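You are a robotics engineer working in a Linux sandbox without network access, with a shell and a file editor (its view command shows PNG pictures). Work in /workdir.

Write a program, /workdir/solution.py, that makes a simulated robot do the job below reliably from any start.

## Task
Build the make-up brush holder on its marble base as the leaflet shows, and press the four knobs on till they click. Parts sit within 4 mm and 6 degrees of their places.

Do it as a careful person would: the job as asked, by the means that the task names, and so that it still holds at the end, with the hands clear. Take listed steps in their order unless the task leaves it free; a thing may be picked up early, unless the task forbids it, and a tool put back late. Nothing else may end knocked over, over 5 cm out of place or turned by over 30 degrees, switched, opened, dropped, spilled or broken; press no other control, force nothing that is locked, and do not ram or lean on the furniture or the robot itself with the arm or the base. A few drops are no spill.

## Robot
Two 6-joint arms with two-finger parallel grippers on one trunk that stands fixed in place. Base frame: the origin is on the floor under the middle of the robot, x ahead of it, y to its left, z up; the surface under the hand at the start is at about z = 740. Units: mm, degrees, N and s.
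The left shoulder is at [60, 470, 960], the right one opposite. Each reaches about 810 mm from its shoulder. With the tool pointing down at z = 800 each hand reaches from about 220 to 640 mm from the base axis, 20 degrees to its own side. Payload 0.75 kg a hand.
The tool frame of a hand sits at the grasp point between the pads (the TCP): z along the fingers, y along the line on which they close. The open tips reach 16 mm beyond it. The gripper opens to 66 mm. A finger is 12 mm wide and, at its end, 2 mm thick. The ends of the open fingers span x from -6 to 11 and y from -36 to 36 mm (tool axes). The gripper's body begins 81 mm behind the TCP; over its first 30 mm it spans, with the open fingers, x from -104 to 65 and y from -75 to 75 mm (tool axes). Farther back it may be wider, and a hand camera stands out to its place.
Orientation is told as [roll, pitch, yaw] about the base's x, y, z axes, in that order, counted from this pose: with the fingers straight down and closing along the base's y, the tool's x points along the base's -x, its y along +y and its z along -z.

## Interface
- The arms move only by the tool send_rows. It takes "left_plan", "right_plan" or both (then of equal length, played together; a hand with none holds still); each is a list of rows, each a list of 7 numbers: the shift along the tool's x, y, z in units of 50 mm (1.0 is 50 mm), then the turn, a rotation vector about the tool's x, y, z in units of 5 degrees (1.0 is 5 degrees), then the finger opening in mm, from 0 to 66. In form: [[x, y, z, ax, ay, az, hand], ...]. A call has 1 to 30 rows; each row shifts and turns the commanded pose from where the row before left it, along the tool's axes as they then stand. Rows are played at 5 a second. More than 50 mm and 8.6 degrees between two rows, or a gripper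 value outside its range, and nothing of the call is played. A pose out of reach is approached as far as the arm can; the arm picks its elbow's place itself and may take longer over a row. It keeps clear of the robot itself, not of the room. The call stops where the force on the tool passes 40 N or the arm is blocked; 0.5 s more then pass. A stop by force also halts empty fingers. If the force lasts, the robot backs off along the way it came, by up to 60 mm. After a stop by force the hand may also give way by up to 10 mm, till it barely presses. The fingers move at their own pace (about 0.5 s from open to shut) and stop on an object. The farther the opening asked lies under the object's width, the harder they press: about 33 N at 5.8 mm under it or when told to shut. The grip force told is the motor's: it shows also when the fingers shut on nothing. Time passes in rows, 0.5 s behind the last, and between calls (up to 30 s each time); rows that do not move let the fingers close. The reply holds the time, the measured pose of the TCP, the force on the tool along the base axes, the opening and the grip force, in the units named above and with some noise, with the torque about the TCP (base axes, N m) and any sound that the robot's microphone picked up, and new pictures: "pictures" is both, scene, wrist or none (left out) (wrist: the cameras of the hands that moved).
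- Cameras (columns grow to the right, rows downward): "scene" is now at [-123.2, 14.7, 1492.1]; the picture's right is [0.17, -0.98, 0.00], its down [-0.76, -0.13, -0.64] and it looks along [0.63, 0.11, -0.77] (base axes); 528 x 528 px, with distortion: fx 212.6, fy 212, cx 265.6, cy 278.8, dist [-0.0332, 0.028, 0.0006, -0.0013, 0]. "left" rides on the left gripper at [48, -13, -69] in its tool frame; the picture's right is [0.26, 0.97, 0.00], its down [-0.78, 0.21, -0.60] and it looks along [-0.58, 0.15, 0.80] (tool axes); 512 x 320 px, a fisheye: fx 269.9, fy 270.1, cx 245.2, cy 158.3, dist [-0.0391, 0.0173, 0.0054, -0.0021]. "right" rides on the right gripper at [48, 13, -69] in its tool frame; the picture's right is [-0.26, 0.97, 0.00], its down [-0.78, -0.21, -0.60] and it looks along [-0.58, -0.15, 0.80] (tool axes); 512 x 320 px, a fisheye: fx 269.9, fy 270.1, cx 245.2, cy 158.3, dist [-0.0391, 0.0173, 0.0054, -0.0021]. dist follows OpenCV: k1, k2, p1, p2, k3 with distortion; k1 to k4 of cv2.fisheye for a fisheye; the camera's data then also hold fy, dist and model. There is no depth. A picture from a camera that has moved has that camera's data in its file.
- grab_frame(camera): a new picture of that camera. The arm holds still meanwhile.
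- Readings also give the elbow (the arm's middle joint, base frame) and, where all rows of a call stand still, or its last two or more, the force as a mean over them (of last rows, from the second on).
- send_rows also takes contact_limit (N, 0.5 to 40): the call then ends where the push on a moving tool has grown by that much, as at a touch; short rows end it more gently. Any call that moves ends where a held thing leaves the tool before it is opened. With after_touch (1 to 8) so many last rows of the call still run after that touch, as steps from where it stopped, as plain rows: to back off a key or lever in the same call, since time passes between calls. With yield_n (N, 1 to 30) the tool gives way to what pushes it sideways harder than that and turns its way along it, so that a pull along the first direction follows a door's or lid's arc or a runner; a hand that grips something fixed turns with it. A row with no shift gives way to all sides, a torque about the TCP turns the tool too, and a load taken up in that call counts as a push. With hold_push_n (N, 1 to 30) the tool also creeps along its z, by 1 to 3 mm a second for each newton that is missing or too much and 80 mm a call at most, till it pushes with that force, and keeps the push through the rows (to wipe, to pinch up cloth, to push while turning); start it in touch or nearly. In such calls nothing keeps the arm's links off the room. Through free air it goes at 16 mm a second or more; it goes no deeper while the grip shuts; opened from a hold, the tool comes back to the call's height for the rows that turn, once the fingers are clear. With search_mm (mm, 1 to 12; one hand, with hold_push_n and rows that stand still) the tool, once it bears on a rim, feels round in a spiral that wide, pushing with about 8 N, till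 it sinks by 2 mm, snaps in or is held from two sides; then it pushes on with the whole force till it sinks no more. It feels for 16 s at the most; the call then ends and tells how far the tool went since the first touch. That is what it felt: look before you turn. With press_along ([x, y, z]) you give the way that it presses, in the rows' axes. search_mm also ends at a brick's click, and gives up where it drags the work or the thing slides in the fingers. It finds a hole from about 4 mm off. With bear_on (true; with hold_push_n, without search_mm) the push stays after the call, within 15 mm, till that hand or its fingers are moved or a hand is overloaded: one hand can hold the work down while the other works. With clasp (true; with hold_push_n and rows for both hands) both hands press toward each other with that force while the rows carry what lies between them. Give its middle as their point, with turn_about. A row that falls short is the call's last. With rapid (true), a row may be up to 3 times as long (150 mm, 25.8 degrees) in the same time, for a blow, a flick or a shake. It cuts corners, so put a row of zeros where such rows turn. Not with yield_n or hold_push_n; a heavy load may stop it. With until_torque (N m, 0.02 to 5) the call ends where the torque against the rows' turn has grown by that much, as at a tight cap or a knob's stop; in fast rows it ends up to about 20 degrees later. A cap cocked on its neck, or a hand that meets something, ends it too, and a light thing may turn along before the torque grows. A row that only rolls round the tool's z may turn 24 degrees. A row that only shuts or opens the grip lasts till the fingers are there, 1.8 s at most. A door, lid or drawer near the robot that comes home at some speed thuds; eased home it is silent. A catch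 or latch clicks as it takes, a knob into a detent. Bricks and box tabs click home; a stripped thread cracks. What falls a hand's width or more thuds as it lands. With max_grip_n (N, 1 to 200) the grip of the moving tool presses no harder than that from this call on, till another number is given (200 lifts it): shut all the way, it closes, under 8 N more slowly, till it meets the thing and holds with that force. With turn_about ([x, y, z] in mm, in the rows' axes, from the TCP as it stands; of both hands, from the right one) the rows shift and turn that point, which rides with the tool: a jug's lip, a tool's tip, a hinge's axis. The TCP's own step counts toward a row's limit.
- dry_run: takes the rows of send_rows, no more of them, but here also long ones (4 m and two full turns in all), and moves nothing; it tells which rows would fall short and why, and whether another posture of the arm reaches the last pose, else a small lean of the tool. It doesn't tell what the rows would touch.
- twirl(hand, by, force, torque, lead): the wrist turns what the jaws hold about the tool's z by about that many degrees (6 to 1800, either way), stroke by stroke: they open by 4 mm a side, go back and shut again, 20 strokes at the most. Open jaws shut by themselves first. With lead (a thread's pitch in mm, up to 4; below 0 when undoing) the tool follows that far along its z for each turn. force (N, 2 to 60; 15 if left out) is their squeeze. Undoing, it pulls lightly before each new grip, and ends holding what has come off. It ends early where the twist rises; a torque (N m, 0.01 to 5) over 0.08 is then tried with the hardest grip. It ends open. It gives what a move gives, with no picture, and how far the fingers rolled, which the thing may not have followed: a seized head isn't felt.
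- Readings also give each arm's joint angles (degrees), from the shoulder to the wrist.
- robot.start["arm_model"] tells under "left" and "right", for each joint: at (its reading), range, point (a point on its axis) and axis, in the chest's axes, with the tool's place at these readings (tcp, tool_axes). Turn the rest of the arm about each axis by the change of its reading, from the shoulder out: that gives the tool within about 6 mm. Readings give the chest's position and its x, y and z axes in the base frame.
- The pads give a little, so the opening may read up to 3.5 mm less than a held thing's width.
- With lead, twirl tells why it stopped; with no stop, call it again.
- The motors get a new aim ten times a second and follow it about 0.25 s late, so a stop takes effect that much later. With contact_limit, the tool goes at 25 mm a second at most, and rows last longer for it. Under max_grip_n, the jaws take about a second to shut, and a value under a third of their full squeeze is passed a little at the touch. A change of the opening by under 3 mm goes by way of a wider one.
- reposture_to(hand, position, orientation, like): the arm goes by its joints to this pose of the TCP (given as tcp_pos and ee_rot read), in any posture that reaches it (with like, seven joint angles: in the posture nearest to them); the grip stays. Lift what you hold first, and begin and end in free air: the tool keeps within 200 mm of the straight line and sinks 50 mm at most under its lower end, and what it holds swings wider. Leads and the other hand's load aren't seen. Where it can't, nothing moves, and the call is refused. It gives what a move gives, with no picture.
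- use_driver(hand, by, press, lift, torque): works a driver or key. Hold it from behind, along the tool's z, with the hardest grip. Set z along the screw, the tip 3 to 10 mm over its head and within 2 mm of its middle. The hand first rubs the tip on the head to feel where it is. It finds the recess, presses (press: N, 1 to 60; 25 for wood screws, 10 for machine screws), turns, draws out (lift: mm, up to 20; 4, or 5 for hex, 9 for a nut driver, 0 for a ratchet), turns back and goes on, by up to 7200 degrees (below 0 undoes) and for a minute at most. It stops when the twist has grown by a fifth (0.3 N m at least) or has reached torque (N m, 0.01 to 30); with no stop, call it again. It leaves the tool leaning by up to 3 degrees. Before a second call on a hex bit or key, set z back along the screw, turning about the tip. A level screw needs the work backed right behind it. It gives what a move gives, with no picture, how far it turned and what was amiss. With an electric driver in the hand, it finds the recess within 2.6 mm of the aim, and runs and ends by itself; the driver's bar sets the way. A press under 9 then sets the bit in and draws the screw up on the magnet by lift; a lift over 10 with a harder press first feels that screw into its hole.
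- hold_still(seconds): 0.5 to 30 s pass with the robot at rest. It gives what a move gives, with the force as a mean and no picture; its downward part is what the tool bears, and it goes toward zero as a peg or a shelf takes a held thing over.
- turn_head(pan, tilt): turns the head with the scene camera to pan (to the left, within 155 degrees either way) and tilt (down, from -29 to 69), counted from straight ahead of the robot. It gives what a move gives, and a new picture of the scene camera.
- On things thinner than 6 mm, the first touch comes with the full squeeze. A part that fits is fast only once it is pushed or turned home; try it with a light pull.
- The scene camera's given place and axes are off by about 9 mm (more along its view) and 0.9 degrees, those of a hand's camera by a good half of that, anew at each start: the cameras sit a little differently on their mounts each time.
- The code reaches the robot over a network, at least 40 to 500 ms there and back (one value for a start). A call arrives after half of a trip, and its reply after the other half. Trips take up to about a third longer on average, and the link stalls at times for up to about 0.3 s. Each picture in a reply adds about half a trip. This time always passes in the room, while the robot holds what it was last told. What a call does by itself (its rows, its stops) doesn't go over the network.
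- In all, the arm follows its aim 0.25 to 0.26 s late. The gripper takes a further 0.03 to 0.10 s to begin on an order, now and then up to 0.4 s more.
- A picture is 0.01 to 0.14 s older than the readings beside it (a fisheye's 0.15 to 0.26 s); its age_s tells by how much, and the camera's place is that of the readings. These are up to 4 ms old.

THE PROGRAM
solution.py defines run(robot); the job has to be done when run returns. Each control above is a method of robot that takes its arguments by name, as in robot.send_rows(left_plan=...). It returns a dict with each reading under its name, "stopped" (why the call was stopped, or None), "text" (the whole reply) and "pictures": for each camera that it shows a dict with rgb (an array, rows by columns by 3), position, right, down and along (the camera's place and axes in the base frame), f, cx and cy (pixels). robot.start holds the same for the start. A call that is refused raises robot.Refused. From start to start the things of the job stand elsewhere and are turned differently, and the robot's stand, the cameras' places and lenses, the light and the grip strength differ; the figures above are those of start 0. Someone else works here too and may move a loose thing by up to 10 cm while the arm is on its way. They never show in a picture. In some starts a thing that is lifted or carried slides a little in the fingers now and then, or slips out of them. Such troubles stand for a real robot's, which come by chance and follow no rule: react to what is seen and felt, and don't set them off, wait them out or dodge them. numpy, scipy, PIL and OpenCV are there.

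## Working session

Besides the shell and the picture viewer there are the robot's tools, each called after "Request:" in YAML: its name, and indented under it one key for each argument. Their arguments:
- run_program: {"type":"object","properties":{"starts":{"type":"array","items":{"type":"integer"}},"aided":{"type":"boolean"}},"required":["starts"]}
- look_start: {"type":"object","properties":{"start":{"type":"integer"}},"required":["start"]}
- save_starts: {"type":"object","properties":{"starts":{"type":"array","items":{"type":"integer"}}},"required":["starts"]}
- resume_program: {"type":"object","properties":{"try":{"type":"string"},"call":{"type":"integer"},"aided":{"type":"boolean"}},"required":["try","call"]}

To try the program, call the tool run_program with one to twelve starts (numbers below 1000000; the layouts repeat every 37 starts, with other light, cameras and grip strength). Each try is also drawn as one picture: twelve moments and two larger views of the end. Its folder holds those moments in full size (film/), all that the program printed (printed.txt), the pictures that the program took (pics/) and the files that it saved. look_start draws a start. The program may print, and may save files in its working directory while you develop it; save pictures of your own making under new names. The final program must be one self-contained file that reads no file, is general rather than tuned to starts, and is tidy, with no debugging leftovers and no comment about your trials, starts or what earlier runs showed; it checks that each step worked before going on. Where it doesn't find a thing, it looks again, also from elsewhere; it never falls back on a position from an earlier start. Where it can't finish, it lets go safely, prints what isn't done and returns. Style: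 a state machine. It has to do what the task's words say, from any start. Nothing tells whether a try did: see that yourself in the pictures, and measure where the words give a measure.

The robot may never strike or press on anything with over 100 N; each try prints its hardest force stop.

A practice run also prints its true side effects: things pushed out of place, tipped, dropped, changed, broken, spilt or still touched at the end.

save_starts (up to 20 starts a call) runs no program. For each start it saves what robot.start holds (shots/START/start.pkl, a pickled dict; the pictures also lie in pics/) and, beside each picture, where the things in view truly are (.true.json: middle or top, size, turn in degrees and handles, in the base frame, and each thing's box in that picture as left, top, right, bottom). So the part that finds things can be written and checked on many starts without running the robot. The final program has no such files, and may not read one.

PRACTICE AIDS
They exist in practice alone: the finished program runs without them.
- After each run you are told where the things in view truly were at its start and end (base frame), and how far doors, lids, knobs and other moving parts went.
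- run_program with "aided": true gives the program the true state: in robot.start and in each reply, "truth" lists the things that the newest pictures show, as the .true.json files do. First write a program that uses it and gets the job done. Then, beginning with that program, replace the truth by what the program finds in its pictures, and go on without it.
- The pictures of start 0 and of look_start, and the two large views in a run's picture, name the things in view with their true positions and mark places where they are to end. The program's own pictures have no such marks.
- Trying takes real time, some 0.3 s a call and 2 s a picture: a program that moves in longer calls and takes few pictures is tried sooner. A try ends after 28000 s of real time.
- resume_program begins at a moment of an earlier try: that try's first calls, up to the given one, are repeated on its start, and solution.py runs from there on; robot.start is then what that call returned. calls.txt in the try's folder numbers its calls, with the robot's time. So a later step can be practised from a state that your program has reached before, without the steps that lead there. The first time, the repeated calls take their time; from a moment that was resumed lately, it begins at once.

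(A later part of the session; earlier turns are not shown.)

```bash
cd /workdir; cat src/c_filter.py
```

```text
# ---------------------------------------------------------------- what is known of the poses

class Belief:
    """A Kalman filter over the arms' errors and the poses of the cameras and the parts."""

    def __init__(self):
        self.cov = np.zeros((0, 0))
        self.members = []

    def join(self, member, size):
        start = len(self.cov)
        self.cov = np.pad(self.cov, (0, size))
        self.members.append(member)
        return slice(start, start + size)

    def forget(self, slot, sigmas):
        self.cov[slot, :] = self.cov[:, slot] = 0
        self.cov[slot, slot] = np.diag(np.square(np.asarray(sigmas, float)))

    def root(self):
        values, vectors = np.linalg.eigh((self.cov + self.cov.T) / 2)
        keep = values > 1e-9
        return vectors[:, keep] * np.sqrt(values[keep])

    def correct(self, change):
        for member in self.members:
            member.correct(change[member.slot])

    def save(self):
        return [member.local.copy() for member in self.members], self.cov.copy()

    def restore(self, saved):
        for member, local in zip(self.members, saved[0]):
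            member.local = local.copy()
        self.cov = saved[1].copy()


class Body:
    """A frame whose pose in its parent's frame is uncertain."""

    def __init__(self, belief, name, shape=None):
        self.belief, self.name, self.shape = belief, name, shape
        self.slot = belief.join(self, 6)
        self.parent, self.local, self.placed = None, np.eye(4), False

    def put(self, parent, local, sigmas):
        self.parent, self.local, self.placed = parent, local, True
        self.belief.forget(self.slot, sigmas)

    def found(self):
        return self.placed and (not isinstance(self.parent, Body) or self.parent.found())

    def loosen(self, sigmas, about=None):
        """Adds doubt along the axes of this frame, or of the world pose given."""
        A = np.eye(6) if about is None else adjoint(inverse(self.pose()) @ about)
        self.belief.cov[self.slot, self.slot] += A @ np.diag(np.square(sigmas)) @ A.T

    def fade(self, keep, sigmas):
        """Lets a small random offset drift on."""
        self.local = twist(keep * twist_of(self.local))
        self.belief.cov[self.slot, :] *= keep
        self.belief.cov[:, self.slot] *= keep
        self.loosen(np.sqrt(1 - keep ** 2) * np.asarray(sigmas))

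    def join(self, parent):
        """Goes over to another parent, staying where it is."""
        T, A = self.pose(), np.eye(len(self.belief.cov))
        A[self.slot] = adjoint(inverse(T)) @ (self.slope() - (0 if parent is None else parent.slope()))
        self.belief.cov = A @ self.belief.cov @ A.T
        self.parent, self.local = parent, T if parent is None else inverse(parent.pose()) @ T

    def correct(self, change):
        self.local = self.local @ twist(change)

    def pose(self):
        return self.local if self.parent is None else self.parent.pose() @ self.local

    def place(self):
        return self.pose()[:3, 3]

    def slope(self):
        """How the pose's twist about the world's origin depends on the filter's state."""
        A = np.zeros((6, len(self.belief.cov))) if self.parent is None else self.parent.slope()
        A[:, self.slot] += adjoint(self.pose())
        return A


class Chain:
    """An arm's kinematics; its state holds the joints' offsets and how they give under weight."""

    UPPER, FOREARM, HAND = np.array([59.6, 0.0, 300.0]), 300.0, 199.7
    LOWEST = np.array([-120, -60, 35, -130, 14, -168])
    HIGHEST = np.array([120, 68.5, 165, 130, 120, 168])
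    ERRORS = [0, 0, 0, 0, 0, 0, 0.02, -0.1, -0.2, -0.2]
    ERROR_SIGMAS = [1.1, 0.9, 0.9, 2.6, 1.8, 2.6, 0.05, 0.12, 0.3, 0.5]

    def __init__(self, belief, shoulder):
        self.belief, self.slot, self.shoulder = belief, belief.join(self, 10), shoulder
        self.local = np.array(self.ERRORS)
        belief.forget(self.slot, self.ERROR_SIGMAS)
        self.q, self.cache = np.zeros(6), (None, None)

    def walk(self, q):
        """The tool's pose, and the joints' points and axes, at angles q."""
        waist = turn([0, 0, q[0]])
        fore = waist @ turn([0, q[1] + q[2], 0])
        rolled = fore @ turn([0, 0, q[3]])
        R = rolled @ turn([0, q[4], 0]) @ turn([0, 0, q[5]])
        elbow = self.shoulder + waist @ turn([0, q[1], 0]) @ self.UPPER
        wrist = elbow + self.FOREARM * fore[:, 2]
        points = np.array([self.shoulder, self.shoulder, elbow, wrist, wrist, wrist])
        axes = np.array([UP, waist[:, 1], waist[:, 1], fore[:, 2], rolled[:, 1], R[:, 2]])
        return frame(wrist + self.HAND * R[:, 2], R), points, axes

    def forward(self, q):
        return self.walk(q)[0]

    def solve(self, T):
        """The angles that give pose T with the elbow up; a stretched arm if it is too far."""
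        x, y, h = T[:3, 3] - self.HAND * T[:3, 2] - self.shoulder
        a, b, r = norm(self.UPPER), self.FOREARM, np.hypot(x, y)
        crook = np.arctan2(self.UPPER[0], self.UPPER[2])
        bend = np.arccos(np.clip((r * r + h * h - a * a - b * b) / (2 * a * b), -1, 1))
        lift = np.arctan2(r, h) - np.arctan2(b * np.sin(bend), a + b * np.cos(bend))
        q = np.degrees([np.arctan2(y, x), lift - crook, bend + crook])
        M = (turn([0, 0, q[0]]) @ turn([0, q[1] + q[2], 0])).T @ T[:3, :3]
        wrist = [np.arctan2(M[1, 2], M[0, 2]), np.arccos(np.clip(M[2, 2], -1, 1)), np.arctan2(M[2, 1], -M[2, 0])]
        return np.r_[q, np.degrees(wrist)]

    def allows(self, q):
        return bool((q > self.LOWEST).all() and (q < self.HIGHEST).all())

    def jacobian(self, q, point):
        _, points, axes = self.walk(q)
        return np.r_[np.cross(axes, point - points).T * RAD, axes.T]

    def loads(self, q):
        """The rough torques of the arm's weight on the four joints that bear it."""
        T, points, axes = self.walk(q)
        arms = np.array([points[2], points[3], apply(T, (-8, 0, -110))]) - points[1:5, None]
        masses = np.array([(0.55, 0.6, 0.85), (0, 0.6, 0.85), (0, 0, 0.85), (0, 0, 0.85)])
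        moment = (arms * masses[..., None]).sum(1)
        return (moment[:, 0] * axes[1:5, 1] - moment[:, 1] * axes[1:5, 0]) * 0.00981

    def error(self, q):
        """True angles less read angles."""
        return self.local[:6] + np.r_[0, self.local[6:] * self.loads(q), 0]

    def correct(self, change):
        self.local = self.local + change

    def pose(self):
        key = self.q.tobytes() + self.local.tobytes()
        if self.cache[0] != key:
            self.cache = key, self.forward(self.q + self.error(self.q))
        return self.cache[1]

    def slope(self):
        J = self.jacobian(self.q + self.error(self.q), np.zeros(3))
        A = np.zeros((6, len(self.belief.cov)))
        A[:, self.slot] = np.c_[J, J[:, 1:5] * self.loads(self.q)]
        return A


def blocked(eye, points, bodies):
    """Tells which points lie behind a part."""
    result = np.zeros(len(points), bool)
    for body in bodies if len(points) else ():
        into = inverse(body.pose())
        origin = apply(into, eye)
        ray = apply(into, points) - origin + 1e-9
        boxes = np.array(body.shape.boxes, float)
        a, b = (boxes[:, None, 0] + 0.2 - origin) / ray, (boxes[:, None, 1] - 0.2 - origin) / ray
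        enter, leave = np.minimum(a, b).max(-1), np.maximum(a, b).min(-1)
        result |= ((enter < leave) & (enter < 1) & (leave > 0)).any(0)
    return result


class View:
    """One picture, and the fit of the parts' edges to it."""

    PIXEL_SIGMA = 0.4

    def __init__(self, pic, camera, bodies, hulls):
        self.pic, self.camera, self.bodies, self.belief = pic, camera, bodies, camera.belief
        self.image = cv2.GaussianBlur(pic["rgb"].astype(np.float32), (0, 0), 0.6)
        self.rng = np.random.default_rng(0)
        self.hidden = np.zeros(self.image.shape[:2], np.uint8)
        for hull in hulls:
            self.cover(hull)
        self.hidden[cv2.blur(pic["rgb"].max(-1), (3, 3)) < 7] = 1
        self.hidden = cv2.dilate(self.hidden, np.ones((7, 7), np.uint8))
        self.support = self.exposed = 0.0

    def pixels(self, points):
        return project(self.pic, apply(inverse(self.camera.pose()), points))

    def cover(self, hull):
        """Marks the pixels behind a convex piece of a hand."""
        P = apply(inverse(self.camera.pose()), hull)
        cloud = np.concatenate([(P[:, None] * t + P[None] * (1 - t)).reshape(-1, 3) for t in (0.15, 0.3, 0.5, 1)])
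        cloud = cloud[cloud[:, 2] > 0.15 * np.linalg.norm(cloud, axis=1)]
        if len(cloud) > 2:
            flat = cv2.convexHull((cloud[:, :2] / cloud[:, 2:]).astype(np.float32))[:, 0]
            ends = unit(np.c_[flat, np.ones(len(flat))])
            t = np.linspace(0, 1, 6)[None, :, None]
            rim = (ends[:, None] * (1 - t) + np.roll(ends, -1, 0)[:, None] * t).reshape(-1, 3)
            cv2.fillPoly(self.hidden, [np.round(project(self.pic, rim)).astype(np.int32)], 1)

    def edges(self, bodies):
        """The visible edge points of the bodies: pixel, normal, contrast, share and slope."""
        C = self.camera.pose()
        rows = []
        for k, body in enumerate(bodies):
            T = body.pose()
            r = body.shape.seen_from(apply(inverse(T), C[:3, 3]))
            R = T[:3, :3].T
            rows.append(np.c_[apply(T, r[:, :3]), r[:, 3:6] @ R, r[:, 6:9] @ R, r[:, 9:], np.full(len(r), k)])
        r = np.concatenate(rows)
        r = r[unit(r[:, :3] - C[:3, 3]) @ C[:3, 2] > 0.3]
        uv = self.pixels(r[:, :3])
        inside = ((uv > 3) & (uv < np.array(self.hidden.shape[::-1]) - 4)).all(1)
        r, uv = r[inside], uv[inside]
        keep = (self.hidden[uv[:, 1].astype(int), uv[:, 0].astype(int)] == 0) & ~blocked(C[:3, 3], r[:, :3], self.bodies)
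        r, uv = r[keep], uv[keep]
        rate = np.stack([self.pixels(r[:, :3] + 0.05 * e) - uv for e in np.eye(3)], -1) / 0.05
        along = np.einsum("nij,nj->ni", rate, r[:, 3:6])
        normal = unit(np.c_[-along[:, 1], along[:, 0]])
        pull = np.einsum("ni,nij->nj", normal, rate)
        sign = np.where((pull * r[:, 6:9]).sum(1) < 0, -1.0, 1.0)[:, None]
        normal, pull = normal * sign, pull * sign
        spacing = np.linalg.norm(along, axis=1) * r[:, 13]
        share = r[:, 12] * np.clip(spacing / 1.5, 0.1, 1) * self.clearness(uv, normal, spacing, r[:, 14] > 0)
        lever = np.c_[pull, np.cross(r[:, :3], pull) * RAD]
        slope, owner, own = np.zeros((len(r), len(self.belief.cov))), r[:, 15].astype(int), self.camera.slope()
        for k, body in enumerate(bodies):
            slope[owner == k] = lever[owner == k] @ (body.slope() - own)
        keep = share > 0
        return uv[keep], normal[keep], r[keep, 9:12], share[keep], slope[keep]

    @staticmethod
    def clearness(uv, normal, spacing, rim):
        """Less trust for edge points with a parallel edge right beside them."""
        uv, normal = uv.astype(np.float32), normal.astype(np.float32)
        tangent = np.c_[-normal[:, 1], normal[:, 0]]
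        across = abs(normal @ uv.T - (normal * uv).sum(1)[:, None])
        along = abs(tangent @ uv.T - (tangent * uv).sum(1)[:, None])
        near = (across < 2.8) & (along < 0.6 * spacing[None]) & (abs(normal @ normal.T) > 0.9)
        np.fill_diagonal(near, False)
        return np.where(near.any(1), np.where(rim, 0.35, 0.1), 1.0)

    def peaks(self, uv, normal, contrast, reach):
        """Offsets and merits of the strongest steps in colour along each normal."""
        steps = np.arange(-reach - 1.5, reach + 1.51, 0.5)
        line = uv[:, None] + normal[:, None] * steps[None, :, None]
        side = np.c_[-normal[:, 1], normal[:, 0]][:, None]
        profile = sum(sample(self.image, line + side * k) for k in (-1.5, 0, 1.5)) / 3
        change = profile[:, 3:] - profile[:, :-3]
        change = (change[:, 1:] + change[:, :-1]) / 2
        size = np.linalg.norm(change, axis=-1)
        relative = change / (profile[:, 2:-2] + 18)
        plain = np.sqrt(np.square(relative).mean(-1))
        fitting = (relative * contrast[:, None]).sum(-1)
        strength = np.where(fitting > -0.25 * plain, 0.7 * plain + np.maximum(fitting, 0), 0.25 * plain)
        strength[sample(self.hidden, line[:, 2:-2], True, 1) > 0] = 0
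        a, b, c = size[:, :-2], size[:, 1:-1], size[:, 2:]
        merit = np.square(strength[:, 1:-1])
        merit = merit / (merit + 0.09 ** 2) * ((b >= a) & (b > c))
        offset = steps[3:-3] + 0.25 * (a - c) / np.minimum(a - 2 * b + c, -1e-6)
        best = np.argsort(-merit, axis=1)[:, :int(3 + reach / 3)]
        return np.take_along_axis(offset, best, 1), np.take_along_axis(merit, best, 1)

    def settle(self, z, B, base, share, offset, merit, widths):
        """Lets the edges slide into the nearest peaks; gives state, information and matches."""
        for width in widths:
            miss = offset - (B @ z - base)[:, None]
            near = merit * np.exp(-0.5 * np.square(miss / width))
            total = near.sum(1)
            weight = share * total / (total + 0.25) / max(self.PIXEL_SIGMA, 0.6 * width) ** 2
            pull = (near * miss).sum(1) / (total + 1e-9)
            information = np.eye(len(z)) + B.T @ (B * weight[:, None])
            z = z + np.linalg.solve(information, B.T @ (weight * pull) - z)
        return z, information, near.max(1)

    def search(self, B, share, offset, merit, reach):
        """The state, among many drawn from the prior, whose edges best meet the peaks."""
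        scale = np.sqrt(np.square(B).sum(1).mean())
        widths = [w for w in (4.0, 2.6, 1.7, 1.1) if w < 0.5 * scale] + [0.9, 0.9]
        grid = np.arange(-reach, reach + 0.1, 0.5)
        table = (merit[..., None] * np.exp(-0.5 * np.square((offset[..., None] - grid) / widths[0]))).max(1)
        table = ((table - table.mean(1, keepdims=True)) * share[:, None]).astype(np.float32)
        table[:, [0, -1]] = 0
        draws = self.rng.normal(0, 1.3, (int(np.clip(400 * scale, 300, 5000)), B.shape[1]))
        draws[:, 8:] *= 0.4
        draws[0] = 0
        cells = np.clip(((draws @ B.T).astype(np.float32) + reach) * 2 + 0.5, 0, len(grid) - 1).astype(np.int32)
        scores = table[np.arange(len(B)), cells].sum(1) - 0.05 * np.square(draws[:, :8]).sum(1)
        results = []
        for k in [0, *np.argsort(-scores)[:int(np.clip(4 * scale, 6, 24))]]:
            z, _, match = self.settle(draws[k], B, 0.0, share, offset, merit, np.repeat(widths, 2))
            results.append((share @ match - 0.12 * z @ z, z))
        return max(results, key=lambda result: result[0])[1]

    def fit(self, bodies, need=0.4, least=3.0):
        """Updates the belief from the bodies' edges; False, and no change, if they are not there."""
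        saved, root = self.belief.save(), self.belief.root()
        uv, normal, contrast, share, slope = self.edges(bodies)
        self.support, self.exposed = 0.0, share.sum()
        if share.sum() < least:
            return False
        B = slope @ root
        reach = int(np.clip(3.5 * np.sqrt(np.square(B).sum(1)).max(), 4, 45))
        _, values, modes = np.linalg.svd(B, full_matrices=False)
        modes = modes[:max(1, int((values > 0.05 * np.sqrt(len(B))).sum()))].T
        few = slice(None, None, 1 + len(B) // 700)
        found = self.peaks(uv[few], normal[few], contrast[few], reach)
        z = modes @ self.search((B @ modes)[few], share[few] * few.step, *found, reach)
        self.belief.correct(root @ z)
        for widths in ((1.6, 1.6, 1.2, 1.0), (1.0, 0.8, 0.7, 0.7, 0.7)):
            uv, normal, contrast, share, slope = self.edges(bodies)
            if share.sum() < least:
                self.belief.restore(saved)
                return False
            B = slope @ root
            new, information, match = self.settle(z, B, B @ z, share, *self.peaks(uv, normal, contrast, 4), widths)
            self.belief.correct(root @ (new - z))
            z = new
        self.support, self.exposed = share @ match / share.sum(), share.sum()
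        if self.support < need or norm(z) > 7.5:
            self.belief.restore(saved)
            return False
        self.belief.cov = root @ np.linalg.solve(information, root.T)
        return True


def confirm(views, body, doubts, about=None, shifts=(), need=0.3):
    """Fits a body with ever more doubt, and then shifted, until it matches well.

    False if it is not there, None if it is hidden.
    """
    belief = body.belief
    start, best, most, exposed = belief.save(), None, 0.0, 0.0
    trials = [(doubt, np.eye(4)) for doubt in doubts] + [(doubts[-1], shift) for shift in shifts]
    for level, (doubt, shift) in enumerate(trials):
        belief.restore(start)
        body.local = body.local @ shift
        body.loosen(doubt, about)
        fitted = [view for view in views if view.fit([body], max(need, 0.4) if level else need)]
        matched = sum(view.support * view.exposed for view in fitted)
        exposed = exposed if level else max(view.exposed for view in views)
        if best is None or matched > 1.2 * most + 1.2:
            best, most = belief.save(), matched
        if exposed < 3 or matched > 0.52 * sum(view.exposed for view in views):
            break
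    belief.restore(best)
    return True if most > 0 else False if exposed > 5 else None
```

```bash
cd /workdir; cat src/ca_find.py src/d_hand.py
```

```text
# ---------------------------------------------------------------- finding things by their colours

TABLE_CELLS = np.dstack([*np.meshgrid(np.arange(150, 800, 8.0), np.arange(-600, 600, 8.0)), np.full((150, 82), TABLE_Z)])


def ramp(x, zero, one):
    return np.clip((x - zero) / (one - zero), 0, 1)


class Colours:
    """A picture's pixels sorted by colour, reckoned from the table's wood as that camera shows it."""

    def __init__(self, view, woods):
        self.view = view
        logs = np.log(cv2.GaussianBlur(view.image, (0, 0), 0.7) + 6)
        if view.camera not in woods:
            uv = view.pixels(TABLE_CELLS[20:-20, 20:-12])
            woods[view.camera] = np.median(sample(logs, uv)[sample(view.hidden, uv, True, 1) == 0], 0)
        red, light, blue = np.moveaxis(logs - woods[view.camera], -1, 0)
        red, blue = red - light, blue - light
        grey = ramp(abs(red + 0.18), 0.17, 0.09) * ramp(blue, 0.08, 0.17)
        maps = [ramp(blue, -0.12, -0.26), ramp(red, 0.0, 0.1) * ramp(blue, 0.08, 0.17), ramp(red, -0.26, -0.4), grey,
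                grey * ramp(light, -0.1, 0.2), ramp(np.hypot(red, blue), 0.12, 0.08) * ramp(light, -0.6, -0.4)]
        self.maps = np.dstack(maps) * (view.hidden == 0)[..., None]
        self.smooth = np.dstack([cv2.GaussianBlur(m, (0, 0), 1.3) for m in maps])

    def read(self, points, tints):
        """How much each point shows its colour, and whether it is in the picture."""
        u, v = np.moveaxis(np.round(self.view.pixels(points)).astype(int), -1, 0)
        rows, columns = self.view.hidden.shape
        inside = (u >= 0) & (u < columns) & (v >= 0) & (v < rows)
        u, v = u * inside, v * inside
        return self.smooth[v, u, tints], inside & (self.view.hidden[v, u] == 0)

    def score(self, dots, places):
        """From 0 to 1, how well the dots match at each place (x, y, yaw)."""
        xy = places[:, :1] + 1j * places[:, 1:2] + np.exp(1j * RAD * places[:, 2:]) * (dots[:, 0] + 1j * dots[:, 1])
        points = np.stack([xy.real, xy.imag, np.broadcast_to(dots[:, 2], xy.shape)], -1)
        values, seen = self.read(points, dots[:, 3].astype(int))
        weights = dots[:, 4]
        match = np.where(seen, values, np.where(weights > 0, 0.45, 0.25)) @ weights
        return match / weights[weights > 0].sum()

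    def shows(self, body):
        """Whether the picture has the body's colour where it should be; None if that place is hidden."""
        dots = body.shape.dots[body.shape.dots[:, 4] > 0]
        points = apply(body.pose(), dots[:, :3])
        values, seen = self.read(points, np.where(dots[:, 3] == PALE, GREY, dots[:, 3]).astype(int))
        seen &= ~blocked(self.view.camera.place(), points, [b for b in self.view.bodies if b is not body])
        return bool(values[seen].mean() > 0.3) if seen.sum() > 1 else None

    def seeds(self, dots, count):
        """Random places that put one of the dots on a pixel of its colour."""
        rng, C, places = self.view.rng, self.view.camera.pose(), [np.zeros((0, 3))]
        marks = dots[dots[:, 4] > 0]
        for tint in np.unique(marks[:, 3]):
            pixels = np.argwhere(self.maps[..., int(tint)] > 0.5)[:, ::-1]
            if len(pixels):
                dot = rng.choice(marks[marks[:, 3] == tint], count)
                ray = rays(self.view.pic, rng.choice(pixels, count)) @ C[:3, :3].T
                hit = C[:3, 3] + ray * ((dot[:, 2] - C[2, 3]) / np.minimum(ray[:, 2], -0.01))[:, None]
                yaw = rng.uniform(-180, 180, count)
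                xy = hit[:, 0] + 1j * hit[:, 1] - np.exp(1j * RAD * yaw) * (dot[:, 0] + 1j * dot[:, 1])
                places.append(np.c_[xy.real, xy.imag, yaw])
        return np.concatenate(places)

    def spot(self, dots, allowed, least):
        """The distinct places (x, y, yaw) at which the dots match, best first."""
        places = self.seeds(dots, 16000)
        places = places[(abs(places[:, :2] - (520, 0)) < (380, 640)).all(1)]
        places = (places if allowed is None else places[allowed(places)])[:12000]
        places = distinct(places[np.argsort(-self.score(dots, places))][:1500], 12.0, 60)
        if not len(places):
            return places
        for width in (8.0, 6.0, 4.0, 3.0, 2.0, 1.0):
            tried = places[:, None] + self.view.rng.normal(0, width, (16, 3)) * (1, 1, 0.7) * (np.arange(16) > 0)[:, None]
            scores = self.score(dots, tried.reshape(-1, 3)).reshape(-1, 16)
            places, best = tried[np.arange(len(places)), scores.argmax(1)], scores.max(1)
        return distinct(places[np.argsort(-best)][:(best > least).sum()], 16.0, 12)

    def knobs(self, shape):
        """The places (x, y) of small pale things with no pale thing beside them."""
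        return self.spot(shape.dots + (0, 0, TABLE_Z + 3, 0, 0), None, 0.88)[:, :2]

    def table(self):
        """Points of bare table."""
        values, seen = self.read(TABLE_CELLS, WOOD)
        bare = cv2.morphologyEx((seen & (values > 0.7)).astype(np.uint8), cv2.MORPH_OPEN, np.ones((5, 5), np.uint8))
        return TABLE_CELLS[bare > 0][:, :2]


def distinct(places, apart, most):
    kept = []
    while len(places) and len(kept) < most:
        kept.append(places[0])
        places = places[np.linalg.norm(places[:, :2] - places[0, :2], axis=1) > apart]
    return np.reshape(kept, (-1, 3))


def locate(colours, body, members, height=0.0, allowed=None):
    """Finds a thing that stands on the table by its colours, then by the edges of it and of what it holds."""
    view, belief = colours.view, body.belief
    pieces = [(body.shape.dots, np.eye(4))] + [(member.shape.dots, member.local) for member in members]
    dots = np.concatenate([np.c_[apply(raised(TABLE_Z + height) @ T, d[:, :3]), d[:, 3:]] for d, T in pieces])
    edged = [piece for piece in (body, *members) if len(piece.shape.rows)]
    before, saved = (body.parent, body.placed, view.bodies), belief.save()
    view.bodies = list({*view.bodies, body, *members})
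    for x, y, yaw in colours.spot(dots, allowed, 0.6)[:4]:
        body.put(None, frame((x, y, TABLE_Z + height), yaw=yaw), [4, 4, 0.4, 0.15, 0.15, 2.5])
        if view.fit(edged, need=0.42, least=0.25 * body_share(edged)):
            if body in edged or sum(colours.shows(member) is True for member in members) >= 0.6 * len(members):
                return True
        belief.restore(saved)
    body.parent, body.placed, view.bodies = before
    return False


def body_share(bodies):
    """The weight of edges that a clear view of the bodies would give."""
    return sum(0.4 * body.shape.rows[:, 18].sum() for body in bodies)


# ---------------------------------------------------------------- the arms

class Trouble(Exception):
    """A step did not work."""


class Gone(Trouble):
    """A thing does not show where it should."""

    def __init__(self, thing):
        super().__init__(f"the {thing.name} is not where it should be")
        self.thing = thing


def between(A, B, step, angle):
    """Evenly spaced poses from A (left out) to B."""
    v = gap(A, B)
    count = int(max(1, np.ceil(norm(v[:3]) / step), np.ceil(norm(v[3:]) / angle)))
    return [nudged(A, v * k / count) for k in range(1, count + 1)]


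class Hand:
    """One arm: its estimated true pose, and moves that allow for its sag and friction."""

    MOUNTS = {"left": frame([48, -13, -69], turn([-31.14, -23.97, 72.46])),
              "right": frame([48, 13, -69], turn([-25.67, -33.36, 100.8]))}
    MOUNT_SIGMAS = [2.7, 2.7, 7.0, 0.3, 0.35, 0.3]
    PLAY = [0.45, 0.45, 0.5, 0.12, 0.12, 0.08]
    STIFFNESS = np.array([50, 265, 227, 10, 37, 10]) * RAD

    def __init__(self, rig, side):
        self.rig, self.side, self.sign = rig, side, 1 if side == "left" else -1
        shoulder = np.array(rig.robot.start["chest position"]) + (60, 470 * self.sign, 0)
        self.chain = Chain(rig.belief, shoulder)
        self.tool, self.camera = Body(rig.belief, "tool"), Body(rig.belief, "camera")
        self.tool.put(self.chain, np.eye(4), self.PLAY)
        self.camera.put(self.tool, self.MOUNTS[side], self.MOUNT_SIGMAS)
        self.reading = self.aim = read_pose(rig.robot.start, side)
        self.opening, self.load, self.fell_short, self.calibrated = 66.0, None, False, False
        self.read(rig.robot.start)

    def read(self, reply):
        reading = read_pose(reply, self.side)
        moved = gap(self.reading, reading)
        self.tool.fade(np.exp(-norm(moved[:3]) / 150 - norm(moved[3:]) / 30 - 0.002), self.PLAY)
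        self.reading, self.chain.q = reading, self.chain.solve(reading)
        self.width, self.force = reply[self.side + "_width"], np.array(reply[self.side + "_ft_force"])

    def pose(self):
        return self.tool.pose()

    def angles(self, T):
        """What the joints read when the tool truly stands at T."""
        q = self.chain.solve(T @ inverse(self.tool.local))
        return q - self.chain.error(q)

    def aim_for(self, q, step, push):
        """The command that brings the joints, by the given step, to q and pushes there with a force."""
        loads = self.chain.loads(q)
        sag = np.array([0, 0.15 * loads[0], 0.1 * loads[1], 0, 0, 0])
        friction = np.array([0.08, 0.11 * abs(loads[0]), 0.45, 0.12, 0.15, 0.18])
        torque = push @ self.chain.jacobian(q, self.chain.forward(q)[:3, 3])[:3] / RAD / 1000
        strain = torque / self.STIFFNESS
        return self.chain.forward(q - sag + np.tanh((step + strain) / 0.08) * friction + strain)

    def rows_to(self, aim):
        rows = []
        for T in between(self.aim, aim, 45.0, 8.0):
            v = gap(self.aim, T).reshape(2, 3) @ self.aim[:3, :3]
            rows.append([*(v[0] / 50).tolist(), *(v[1] / 5).tolist(), float(self.opening)])
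            self.aim = T
        return rows

    def send(self, rows, **options):
        for first in range(0, len(rows), 30):
            plan = {self.side + "_plan": rows[first:first + 30]}
            reply = self.rig.call("send_rows", pictures="none", **plan, **options)
            if reply["stopped"]:
                self.aim = self.reading
                raise Trouble(f"the {self.side} arm was stopped: {reply['stopped']}")
            self.fell_short |= "out of reach" in reply["text"]
            if self.load and not self.holds(self.load.kind):
                raise Trouble(f"the {self.load.name} slipped")

    def holds(self, kind):
        return abs(self.width - kind.width) < (1.2 if kind.width < 5 else 2.5)

    def rows_for(self, angles, push):
        rows, last = [], self.chain.q
        for q, force in zip(angles, np.broadcast_to(push, (len(angles), 3))):
            rows += self.rows_to(self.aim_for(q, q - last, force))
            last = q
        return rows

    def can_play(self, angles):
        """Asks the robot whether the way is clear of its own body."""
        aim = self.aim
        rows = self.rows_for(angles[::-1][::1 + len(angles) // 14][::-1], np.zeros(3))
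        self.aim = aim
        return "every row is in reach" in self.rig.robot.dry_run(**{self.side + "_plan": rows[:30]})["text"]

    def play(self, angles, push=(0, 0, 0), free=True):
        """Takes the joints through the given readings, one a row; in free air it learns from the miss."""
        self.fell_short = False
        self.send(self.rows_for(angles, push))
        miss = self.chain.q - angles[-1]
        if self.fell_short:
            self.aim = self.aim_for(self.chain.q, np.zeros(6), np.zeros(3))
        elif free:
            gain = np.clip(abs(miss).max() / 1.5, 0.35, 0.9)
            self.aim = self.chain.forward(self.chain.solve(self.aim) + gain * miss)

    def glide(self, *poses, step=15.0, **options):
        """Moves in straight lines through true poses."""
        path = [self.pose()]
        for T in poses:
            path += between(path[-1], T, step, step / 3)
        self.play([self.angles(T) for T in path[1:]], **options)

    def settle(self, goal, tip=(0, 0, 0), slack=(0.7, 1.5), tries=6):
        """Corrects until a point of the tool is at its place, sideways and in height."""
        for _ in range(tries):
            miss = apply(goal, tip) - apply(self.pose(), tip)
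            if norm(miss[:2]) < slack[0] and abs(miss[2]) < slack[1] and norm(gap(self.pose(), goal)[3:]) < 0.7:
                return
            self.glide(goal)

    def grip(self, opening, rows=2):
        self.opening = opening
        self.send([[0.0] * 6 + [float(opening)]] * rows)

    def jump(self, T):
        """Goes to a pose in free air by the robot's own planner, which also fixes the command."""
        angles = Rotation.from_matrix(T[:3, :3] @ DOWN).as_euler("xyz", degrees=True)
        self.rig.call("reposture_to", hand=self.side, position=T[:3, 3].tolist(), orientation=angles.tolist())
        self.aim = T


class Rig:
    """The robot with its cameras, and the things that it knows of."""

    def __init__(self, robot):
        self.robot, self.belief, self.things, self.sounds, self.woods = robot, Belief(), [], "", {}
        self.left, self.right = self.hands = Hand(self, "left"), Hand(self, "right")
        self.add("deck", DECK).put(None, np.eye(4), np.zeros(6))

    def call(self, name, **arguments):
        reply = getattr(self.robot, name)(**arguments)
        for hand in self.hands:
            hand.read(reply)
        self.sounds += f" {reply.get('heard') or ''}"
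        return reply

    def other(self, hand):
        return self.right if hand is self.left else self.left

    def add(self, name, shape):
        self.things.append(Body(self.belief, name, shape))
        return self.things[-1]

    def obstacles(self, *but):
        return [thing for thing in self.things if thing.found() and thing not in but]

    def hulls(self, viewer=None, fingers=True):
        hulls = []
        for hand in self.hands:
            own = hand is viewer
            pieces = list(BODY_HULLS[:3] if own else BODY_HULLS)
            pieces += finger_hulls(hand.width) if fingers or not own else []
            hulls += [apply(hand.pose(), piece) for piece in pieces]
        return hulls

    def pictures(self, *hands):
        plans = {hand.side + "_plan": [[0.0] * 6 + [float(hand.opening)]] for hand in hands}
        pictures = self.call("send_rows", pictures="wrist", **plans)["pictures"]
        return [pictures[hand.side] for hand in hands]

    def look(self, *hands):
        """The views from the hands' cameras, taken at rest."""
        return [View(pic, hand.camera, self.obstacles(), self.hulls(hand)) for hand, pic in zip(hands, self.pictures(*hands))]

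    def calibrate(self, hand):
        """Finds how the camera sits on its mount from the outline of the open fingers."""
        pic, = self.pictures(hand)
        hand.tool.shape = fingers_shape(hand.width)
        hand.calibrated = View(pic, hand.camera, [], self.hulls(hand, fingers=False)).fit([hand.tool], need=0.6)
```

```bash
cd /workdir; cat src/e_plan.py src/f_parts.py
```

```text
# ---------------------------------------------------------------- finding room for the arms

def cloud_of(hulls, spacing):
    """Points spread over the edges and diagonals of convex pieces."""
    points = [np.linspace(a, b, int(norm(b - a) / spacing) + 2)
              for hull in map(np.array, hulls) for k, a in enumerate(hull) for b in hull[:k]]
    points = np.concatenate(points)
    return points[np.unique(np.round(points / (0.7 * spacing)), axis=0, return_index=True)[1]]


def corners_of(low, high):
    return np.array([(x, y, z) for x in (low[0], high[0]) for y in (low[1], high[1]) for z in (low[2], high[2])])


BODY_CLOUD = cloud_of(BODY_HULLS, 22.0)
FINGER_CLOUD = np.r_[cloud_of(FINGER_HULLS[:1], 7.0), cloud_of(FINGER_HULLS[1:], 16.0)]


def hand_cloud(width):
    finger = FINGER_CLOUD + (0, width / 2, 0)
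    return np.r_[finger, finger * (1, -1, 1), BODY_CLOUD]


def clearance(points, things, enough=40.0):
    """The least distance from the points to the things."""
    least, low, high = enough, points.min(0) - enough, points.max(0) + enough
    for thing in things:
        T, boxes = thing.pose(), np.array(thing.shape.boxes, float)
        span = apply(T, corners_of(boxes[:, 0].min(0), boxes[:, 1].max(0)))
        near = points[((points > span.min(0) - least) & (points < span.max(0) + least)).all(1)]
        if len(near):
            P = apply(inverse(T), near)
            outside = np.maximum(boxes[:, None, 0] - P, P - boxes[:, None, 1])
            depth = np.minimum(outside.max(-1), 0)
            least = min(least, (np.linalg.norm(np.maximum(outside, 0), axis=-1) + depth).min())
    return least


def arm_spheres(hand, T):
    """Centres and radii of balls that hold the forearm and the hand."""
    _, joints, _ = hand.chain.walk(hand.chain.solve(T))
    on_hand = np.array([(0, 0, -160, 42), (0, 0, -110, 45), (0, -50, -95, 36), (0, 50, -95, 36), (-72, 0, -108, 48),
                        (45, 0, -78, 38), (0, -30, -50, 38), (0, 30, -50, 38), (0, -22, -5, 26), (0, 22, -5, 26)])
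    forearm = np.c_[np.linspace(joints[2], joints[3], 7), np.full(7, 50.0)]
    return np.r_[forearm, np.c_[apply(T, on_hand[:, :3]), on_hand[:, 3]]]


def arm_gap(first, second):
    apart = np.linalg.norm(first[:, None, :3] - second[None, :, :3], axis=-1)
    return (apart - first[:, None, 3] - second[None, :, 3]).min()


def ease(hand, T):
    """How many degrees the arm has to spare at this pose; below 0 it is out of reach."""
    q = hand.angles(T)
    return min((q - hand.chain.LOWEST).min(), (hand.chain.HIGHEST - q).min())


def room(hand, T, width, things, load=None):
    """The clearance that the hand, and its load, have at this pose."""
    points = hand_cloud(width)
    if load is not None:
        points = np.r_[points, apply(load.local, load.shape.cloud())]
    points = apply(T, points)
    return min(clearance(points, things), points[:, 2].min() - TABLE_Z + 4)


# Rise, pull towards the shoulder, and the share of the way at each end that does nothing else.
DETOURS = ((0, 0, 0), (40, 0, 0), (40, 0, 0.2), (40, 50, 0), (90, 0, 0), (90, 0, 0.25), (90, 50, 0), (130, 0, 0.25),
           (90, 110, 0), (150, 60, 0), (150, 30, 0.25), (150, 130, 0), (180, 70, 0.25), (220, 160, 0), (230, 110, 0.25))


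def route(hand, goal):
    """Joint readings that lead to a true pose, over or round what is in the way; None if there are none."""
    rig, chain = hand.rig, hand.chain
    other, things = rig.other(hand), rig.obstacles(hand.load)
    spheres = arm_spheres(other, other.pose())
    start, end = chain.q, hand.angles(goal)
    count = max(2, norm(gap(hand.pose(), goal)[:3]) / 22, abs(end - start).max() / 6)

    def margin(T):
        return min(room(hand, T, hand.width, things, hand.load), arm_gap(arm_spheres(hand, T), spheres))

    ends = [(T, min(margin(T) - 1, 10)) for T in (hand.pose(), goal)]

    def safe(q, enough):
        T = chain.forward(q + chain.error(q))
        wanted = min(least + 0.25 * norm(gap(E, T) * (1, 1, 0, 2, 2, 2)) for E, least in ends)
        return q[2] > min(22, start[2] - 1) and q[4] > min(8, start[4] - 1) and margin(T) > min(wanted, enough)

    for enough, (rise, pull, wait) in itertools.product((22, 11), DETOURS):
        path = []
        for t in np.linspace(0, 1, int(count / (1 - wait) + norm([rise, pull]) / 14) + 1)[1:]:
            s = np.clip((t - wait) / (1 - 2 * wait), 0, 1)
            T = chain.forward(start + (3 - 2 * s) * s * s * (end - start))
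            inward = unit((chain.shoulder - T[:3, 3]) * (1, 1, 0))
            height = min(1, min(t, 1 - t) / (wait or 0.25))
            path.append(chain.solve(shifted(T, height * rise * UP + height ** 3 * pull * inward)))
            if not safe(path[-1], enough):
                break
        else:
            if hand.can_play(path):
                return path
    return None


def travel(hand, goal):
    """Takes the hand through free air to a true pose; the other arm gives way if it has to."""
    path, other = route(hand, goal), hand.rig.other(hand)
    if not path and other.load is None and norm(other.pose()[:2, 3] - other.chain.shoulder[:2]) > 300:
        rest(other)
        path = route(hand, goal)
    if not path:
        raise Trouble(f"no free way for the {hand.side} arm")
    hand.play(path)


def sight_pose(hand, target, heading, tilt, distance, off_axis=42.0):
    """The tool's pose from which its camera sees the target between the open fingers."""
    R, eye = hand_axes(heading, tilt), hand.camera.local[:3, 3]
    line = unit(np.array([-np.sin(off_axis * RAD), -eye[1] / 110, np.cos(off_axis * RAD)]))
    return frame(target - R @ (eye + distance * line), R)


def lookouts(hand, points, distance, pitch, avoid=(), merit=None):
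    """Poses from which the hand's camera sees the points, clear of the other arm's poses; best first."""
    rig, target = hand.rig, np.mean(points, 0)
    other, things = rig.other(hand), rig.obstacles(hand.load)
    taken = [arm_spheres(other, T) for T in (other.pose(), *avoid)]
    outward, options = bearing(target - hand.chain.shoulder), []
    for swing in range(-105, 106, 15):
        for steeper in (-10, 0, 10, 20, 32):
            for farther in (0, 30, 70, 120, 200):
                view = 90 - pitch - steeper
                off_axis = min(42.0, max(view + 5, 25))
                T = sight_pose(hand, target, outward + swing, view - off_axis, distance + farther, off_axis)
                eye = (T @ hand.camera.local)[:3, 3]
                score = -abs(steeper) / 20 - farther / 50 - abs(swing) / 200 + (merit(eye) if merit else 0)
                options.append((norm(gap(hand.pose(), T)[:3]) / 400 - score, len(options), T, eye))
    heapq.heapify(options)
    while options:
        cost, index, T, eye = heapq.heappop(options)
        if eye is None:
            if min(arm_gap(arm_spheres(hand, T), spheres) for spheres in taken) > 25:
                if room(hand, T, 66.0, things, hand.load) > 25:
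                    yield T
        elif ease(hand, T) > 3:
            heapq.heappush(options, (cost + 4 * blocked(eye, points, things).mean(), index, T, None))


def go_look(hand, points, distance, pitch, avoid=(), merit=None):
    """Takes the hand, wide open, to where it sees the points."""
    for T in itertools.islice(lookouts(hand, np.reshape(points, (-1, 3)), distance, pitch, avoid, merit), 0, 12, 2):
        if norm(gap(hand.pose(), T)[:3]) < 8 and norm(gap(hand.pose(), T)[3:]) < 3:
            return
        path = route(hand, T)
        if path:
            hand.opening = 66.0
            hand.play(path)
            return
    raise Trouble(f"no place from which the {hand.side} hand can look")


def rest_pose(hand):
    return frame(hand.chain.shoulder + (240, -130 * hand.sign, 60), hand_axes(-15 * hand.sign))


def rest(hand):
    """Draws the hand back to its own side."""
    travel(hand, rest_pose(hand))


def backed(T, distance):
    return T @ raised(-distance)


def let_go(hand, distance=45.0):
    """Takes the strain off the arm, opens the fingers a little and draws them back."""
    hand.load = None
    hand.glide(hand.pose(), free=False)
    hand.grip(min(66.0, max(hand.opening, hand.width + 12)))
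    hand.glide(backed(hand.pose(), distance), step=7, free=False)


# ---------------------------------------------------------------- the parts and how they are held

QUARTERS = (0, 90, 180, 270)
TILTS = (0, 15, 25, 32, 39, 46)
POST_TOP = POST_BODY - SOCKET_DEPTH
PIN_LENGTH = POST_HEIGHT - POST_BODY


class Kind:
    """A sort of part.

    width is what the fingers read on it, entry the length of its way into the seat and slack how
    high it may stand there. Grasps are pairs of a cost and the tool's pose in the part's frame.
    """

    def __init__(self, name, shape, width, entry, slack, grasps):
        self.name, self.shape, self.width, self.entry, self.slack = name, shape, width, entry, slack
        self.opening = 22.0 if width < 5 else 32.0
        self.grasps = sorted(grasps, key=lambda option: option[0])


class Part(Body):
    def __init__(self, rig, kind):
        super().__init__(rig.belief, kind.name, kind.shape)
        self.kind, self.seat, self.home = kind, None, None
        rig.things.append(self)

    def stow(self, holder, local, sigmas):
        self.home = holder, local, sigmas
        self.put(*self.home)


def pinch(point, heading, tilt, pad=(4, 0, 16)):
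    """The tool's pose with a point of its pads, by default the tip, at the given point."""
    return frame(point, hand_axes(heading, tilt)) @ frame(-np.array(pad))


def plate_grasps(height, offset):
    return [(0.2 * abs(tilt), frame(yaw=yaw) @ pinch((-offset, 0, height - 19), 0, tilt))
            for yaw in (0, 180) for tilt in (0, -12, 12, -24, 24)]


POST_GRASPS = [(0.15 * tilt + 0.05 * (z - 70), pinch((0, 0, z), yaw, tilt, (3, 0, 7)))
               for yaw in QUARTERS for tilt in TILTS for z in (70, 82)]
FRAME_GRASPS = [(0.15 * tilt, frame(yaw=yaw) @ pinch((0, 45.5 * side, -3), 0, tilt, (5, 0, 16)))
                for yaw in QUARTERS for side in (-1, 1) for tilt in TILTS]
KNOB_GRASPS = [(0.15 * tilt, pinch((0, 0, 3.5 + tilt / 30), yaw, tilt, (3, 0, 15)))
               for yaw in range(0, 360, 20) for tilt in TILTS]
BASE_GRASPS = [(0.3 * tilt, frame(yaw=yaw) @ pinch((56.1, y, -6), heading, tilt))
               for yaw in QUARTERS for y in (-PITCH, PITCH) for heading in (-90, 90) for tilt in (0, 12, 24)]

BASE = Kind("marble base", base_shape(), 7.4, 0, 0, BASE_GRASPS)
WHITE = Kind("white divider", plate_shape(DIVIDER_SIZE, OFF_WHITE, GREY, (40, 80)), 2.0, 4, 2.3, plate_grasps(80, 19))
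TEAL = Kind("teal divider", plate_shape(DIVIDER_SIZE, OFF_TEAL, GREEN, (0, 40)), 2.0, 80, 2.3, plate_grasps(80, 19))
POST = Kind("post", post_shape(), 15.2, SOCKET_DEPTH, 4.0, POST_GRASPS)
PANE = Kind("pink pane", plate_shape(PANE_SIZE, OFF_PINK, PINK), 2.0, 100, 4.0, plate_grasps(83, 18))
FRAME = Kind("top frame", frame_shape(), 16.4, PIN_LENGTH, 3.5, FRAME_GRASPS)
KNOB = Kind("knob", knob_shape(), 16.6, 10, 3.5, KNOB_GRASPS)


def plan_move(hand, part, seats):
    """The best score, grasp and number of a seat (a world pose) for taking the part to one of the seats."""
    kind, things, best = part.kind, hand.rig.obstacles(part), (-np.inf, None, None)
    for cost, grasp in kind.grasps:
        G = part.pose() @ grasp
        spare = min(ease(hand, G), ease(hand, shifted(G, 60 * UP)) + 5, 18)
        if spare < 0 or 6 + 0.6 * spare - cost < best[0]:
            continue
        free = min(6, *(room(hand, backed(G, back), kind.opening, things) for back in (0, 25, 50)))
        for index, seat in enumerate(seats):
            X = seat @ grasp
            both = min(spare, ease(hand, X), ease(hand, shifted(X, (kind.entry + 12) * UP)) + 3)
            score = 0.6 * both - cost - abs(hand.angles(X)[5]) / 60
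            if both > 0 and score + free > best[0]:
                least = min(free, room(hand, X, kind.width + 10, things))
                if least > -0.5 and score + least > best[0]:
                    best = score + least, grasp, index
    return best


def sight(hand, part, doubt):
    """Checks with the hand's camera that the part is still there, and finds just where."""
    view, = hand.rig.look(hand)
    level = np.array([1, 1, 0.3, 0.5, 0.5, 0.6]) if part.kind is not KNOB else np.array([2, 2, 0.3, 0, 0, 0])
    found = confirm([view], part, [doubt * level, 4 * level], need=0.64 if part.kind is BASE else 0.3)
    if not found or Colours(view, hand.rig.woods).shows(part) is False:
        raise Gone(part)


def reach_for(hand, part, grasp, opening, near):
    """Brings the open fingers round the part, with a look from afar and one from near."""
    hand.opening = opening + 14
    travel(hand, backed(part.pose() @ grasp, 60))
    sight(hand, part, 1.0)
    hand.opening = opening
    hand.glide(backed(part.pose() @ grasp, near))
    sight(hand, part, 0.3)
    hand.settle(backed(part.pose() @ grasp, near), slack=(near / 15, 2.5))
    hand.glide(part.pose() @ grasp, step=near / 4)


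def close_on(hand, part):
    hand.grip(0, 3)
    if not hand.holds(part.kind):
        raise Trouble(f"the fingers missed the {part.name}")
    hand.load = part


def pick(hand, part, grasp):
    """Takes the part and lifts it clear."""
    reach_for(hand, part, grasp, part.kind.opening, 28)
    hand.settle(part.pose() @ grasp, slack=(1.2, 1.5), tries=2)
    close_on(hand, part)
    offset = twist_of(inverse(hand.pose()) @ part.pose() @ grasp) * (1, 0, 1, 0, part.kind is not KNOB, 0)
    part.put(hand.tool, twist(offset) @ inverse(grasp), np.zeros(6))
    part.loosen([0.8, 0.25, 0.8, 0.6, 1.5, 0.6], about=hand.pose())
    start = hand.pose()
    hand.play([hand.angles(shifted(start, z * UP)) for z in (3, 7, 12, 18, 26, 36, 45)], free=False)


def set_down(hand, T):
    """Stands the load at a pose and leaves it there."""
    part = hand.load
    travel(hand, shifted(T, 25 * UP) @ inverse(part.local))
    hand.settle(shifted(T, 25 * UP) @ inverse(part.local))
    hand.glide(shifted(T, -2.5 * UP) @ inverse(part.local), step=4, free=False)
    part.put(None, shifted(part.pose(), (T[2, 3] - part.place()[2]) * UP), [2, 2, 0.5, 0.1, 0.1, 1])
    let_go(hand)
```

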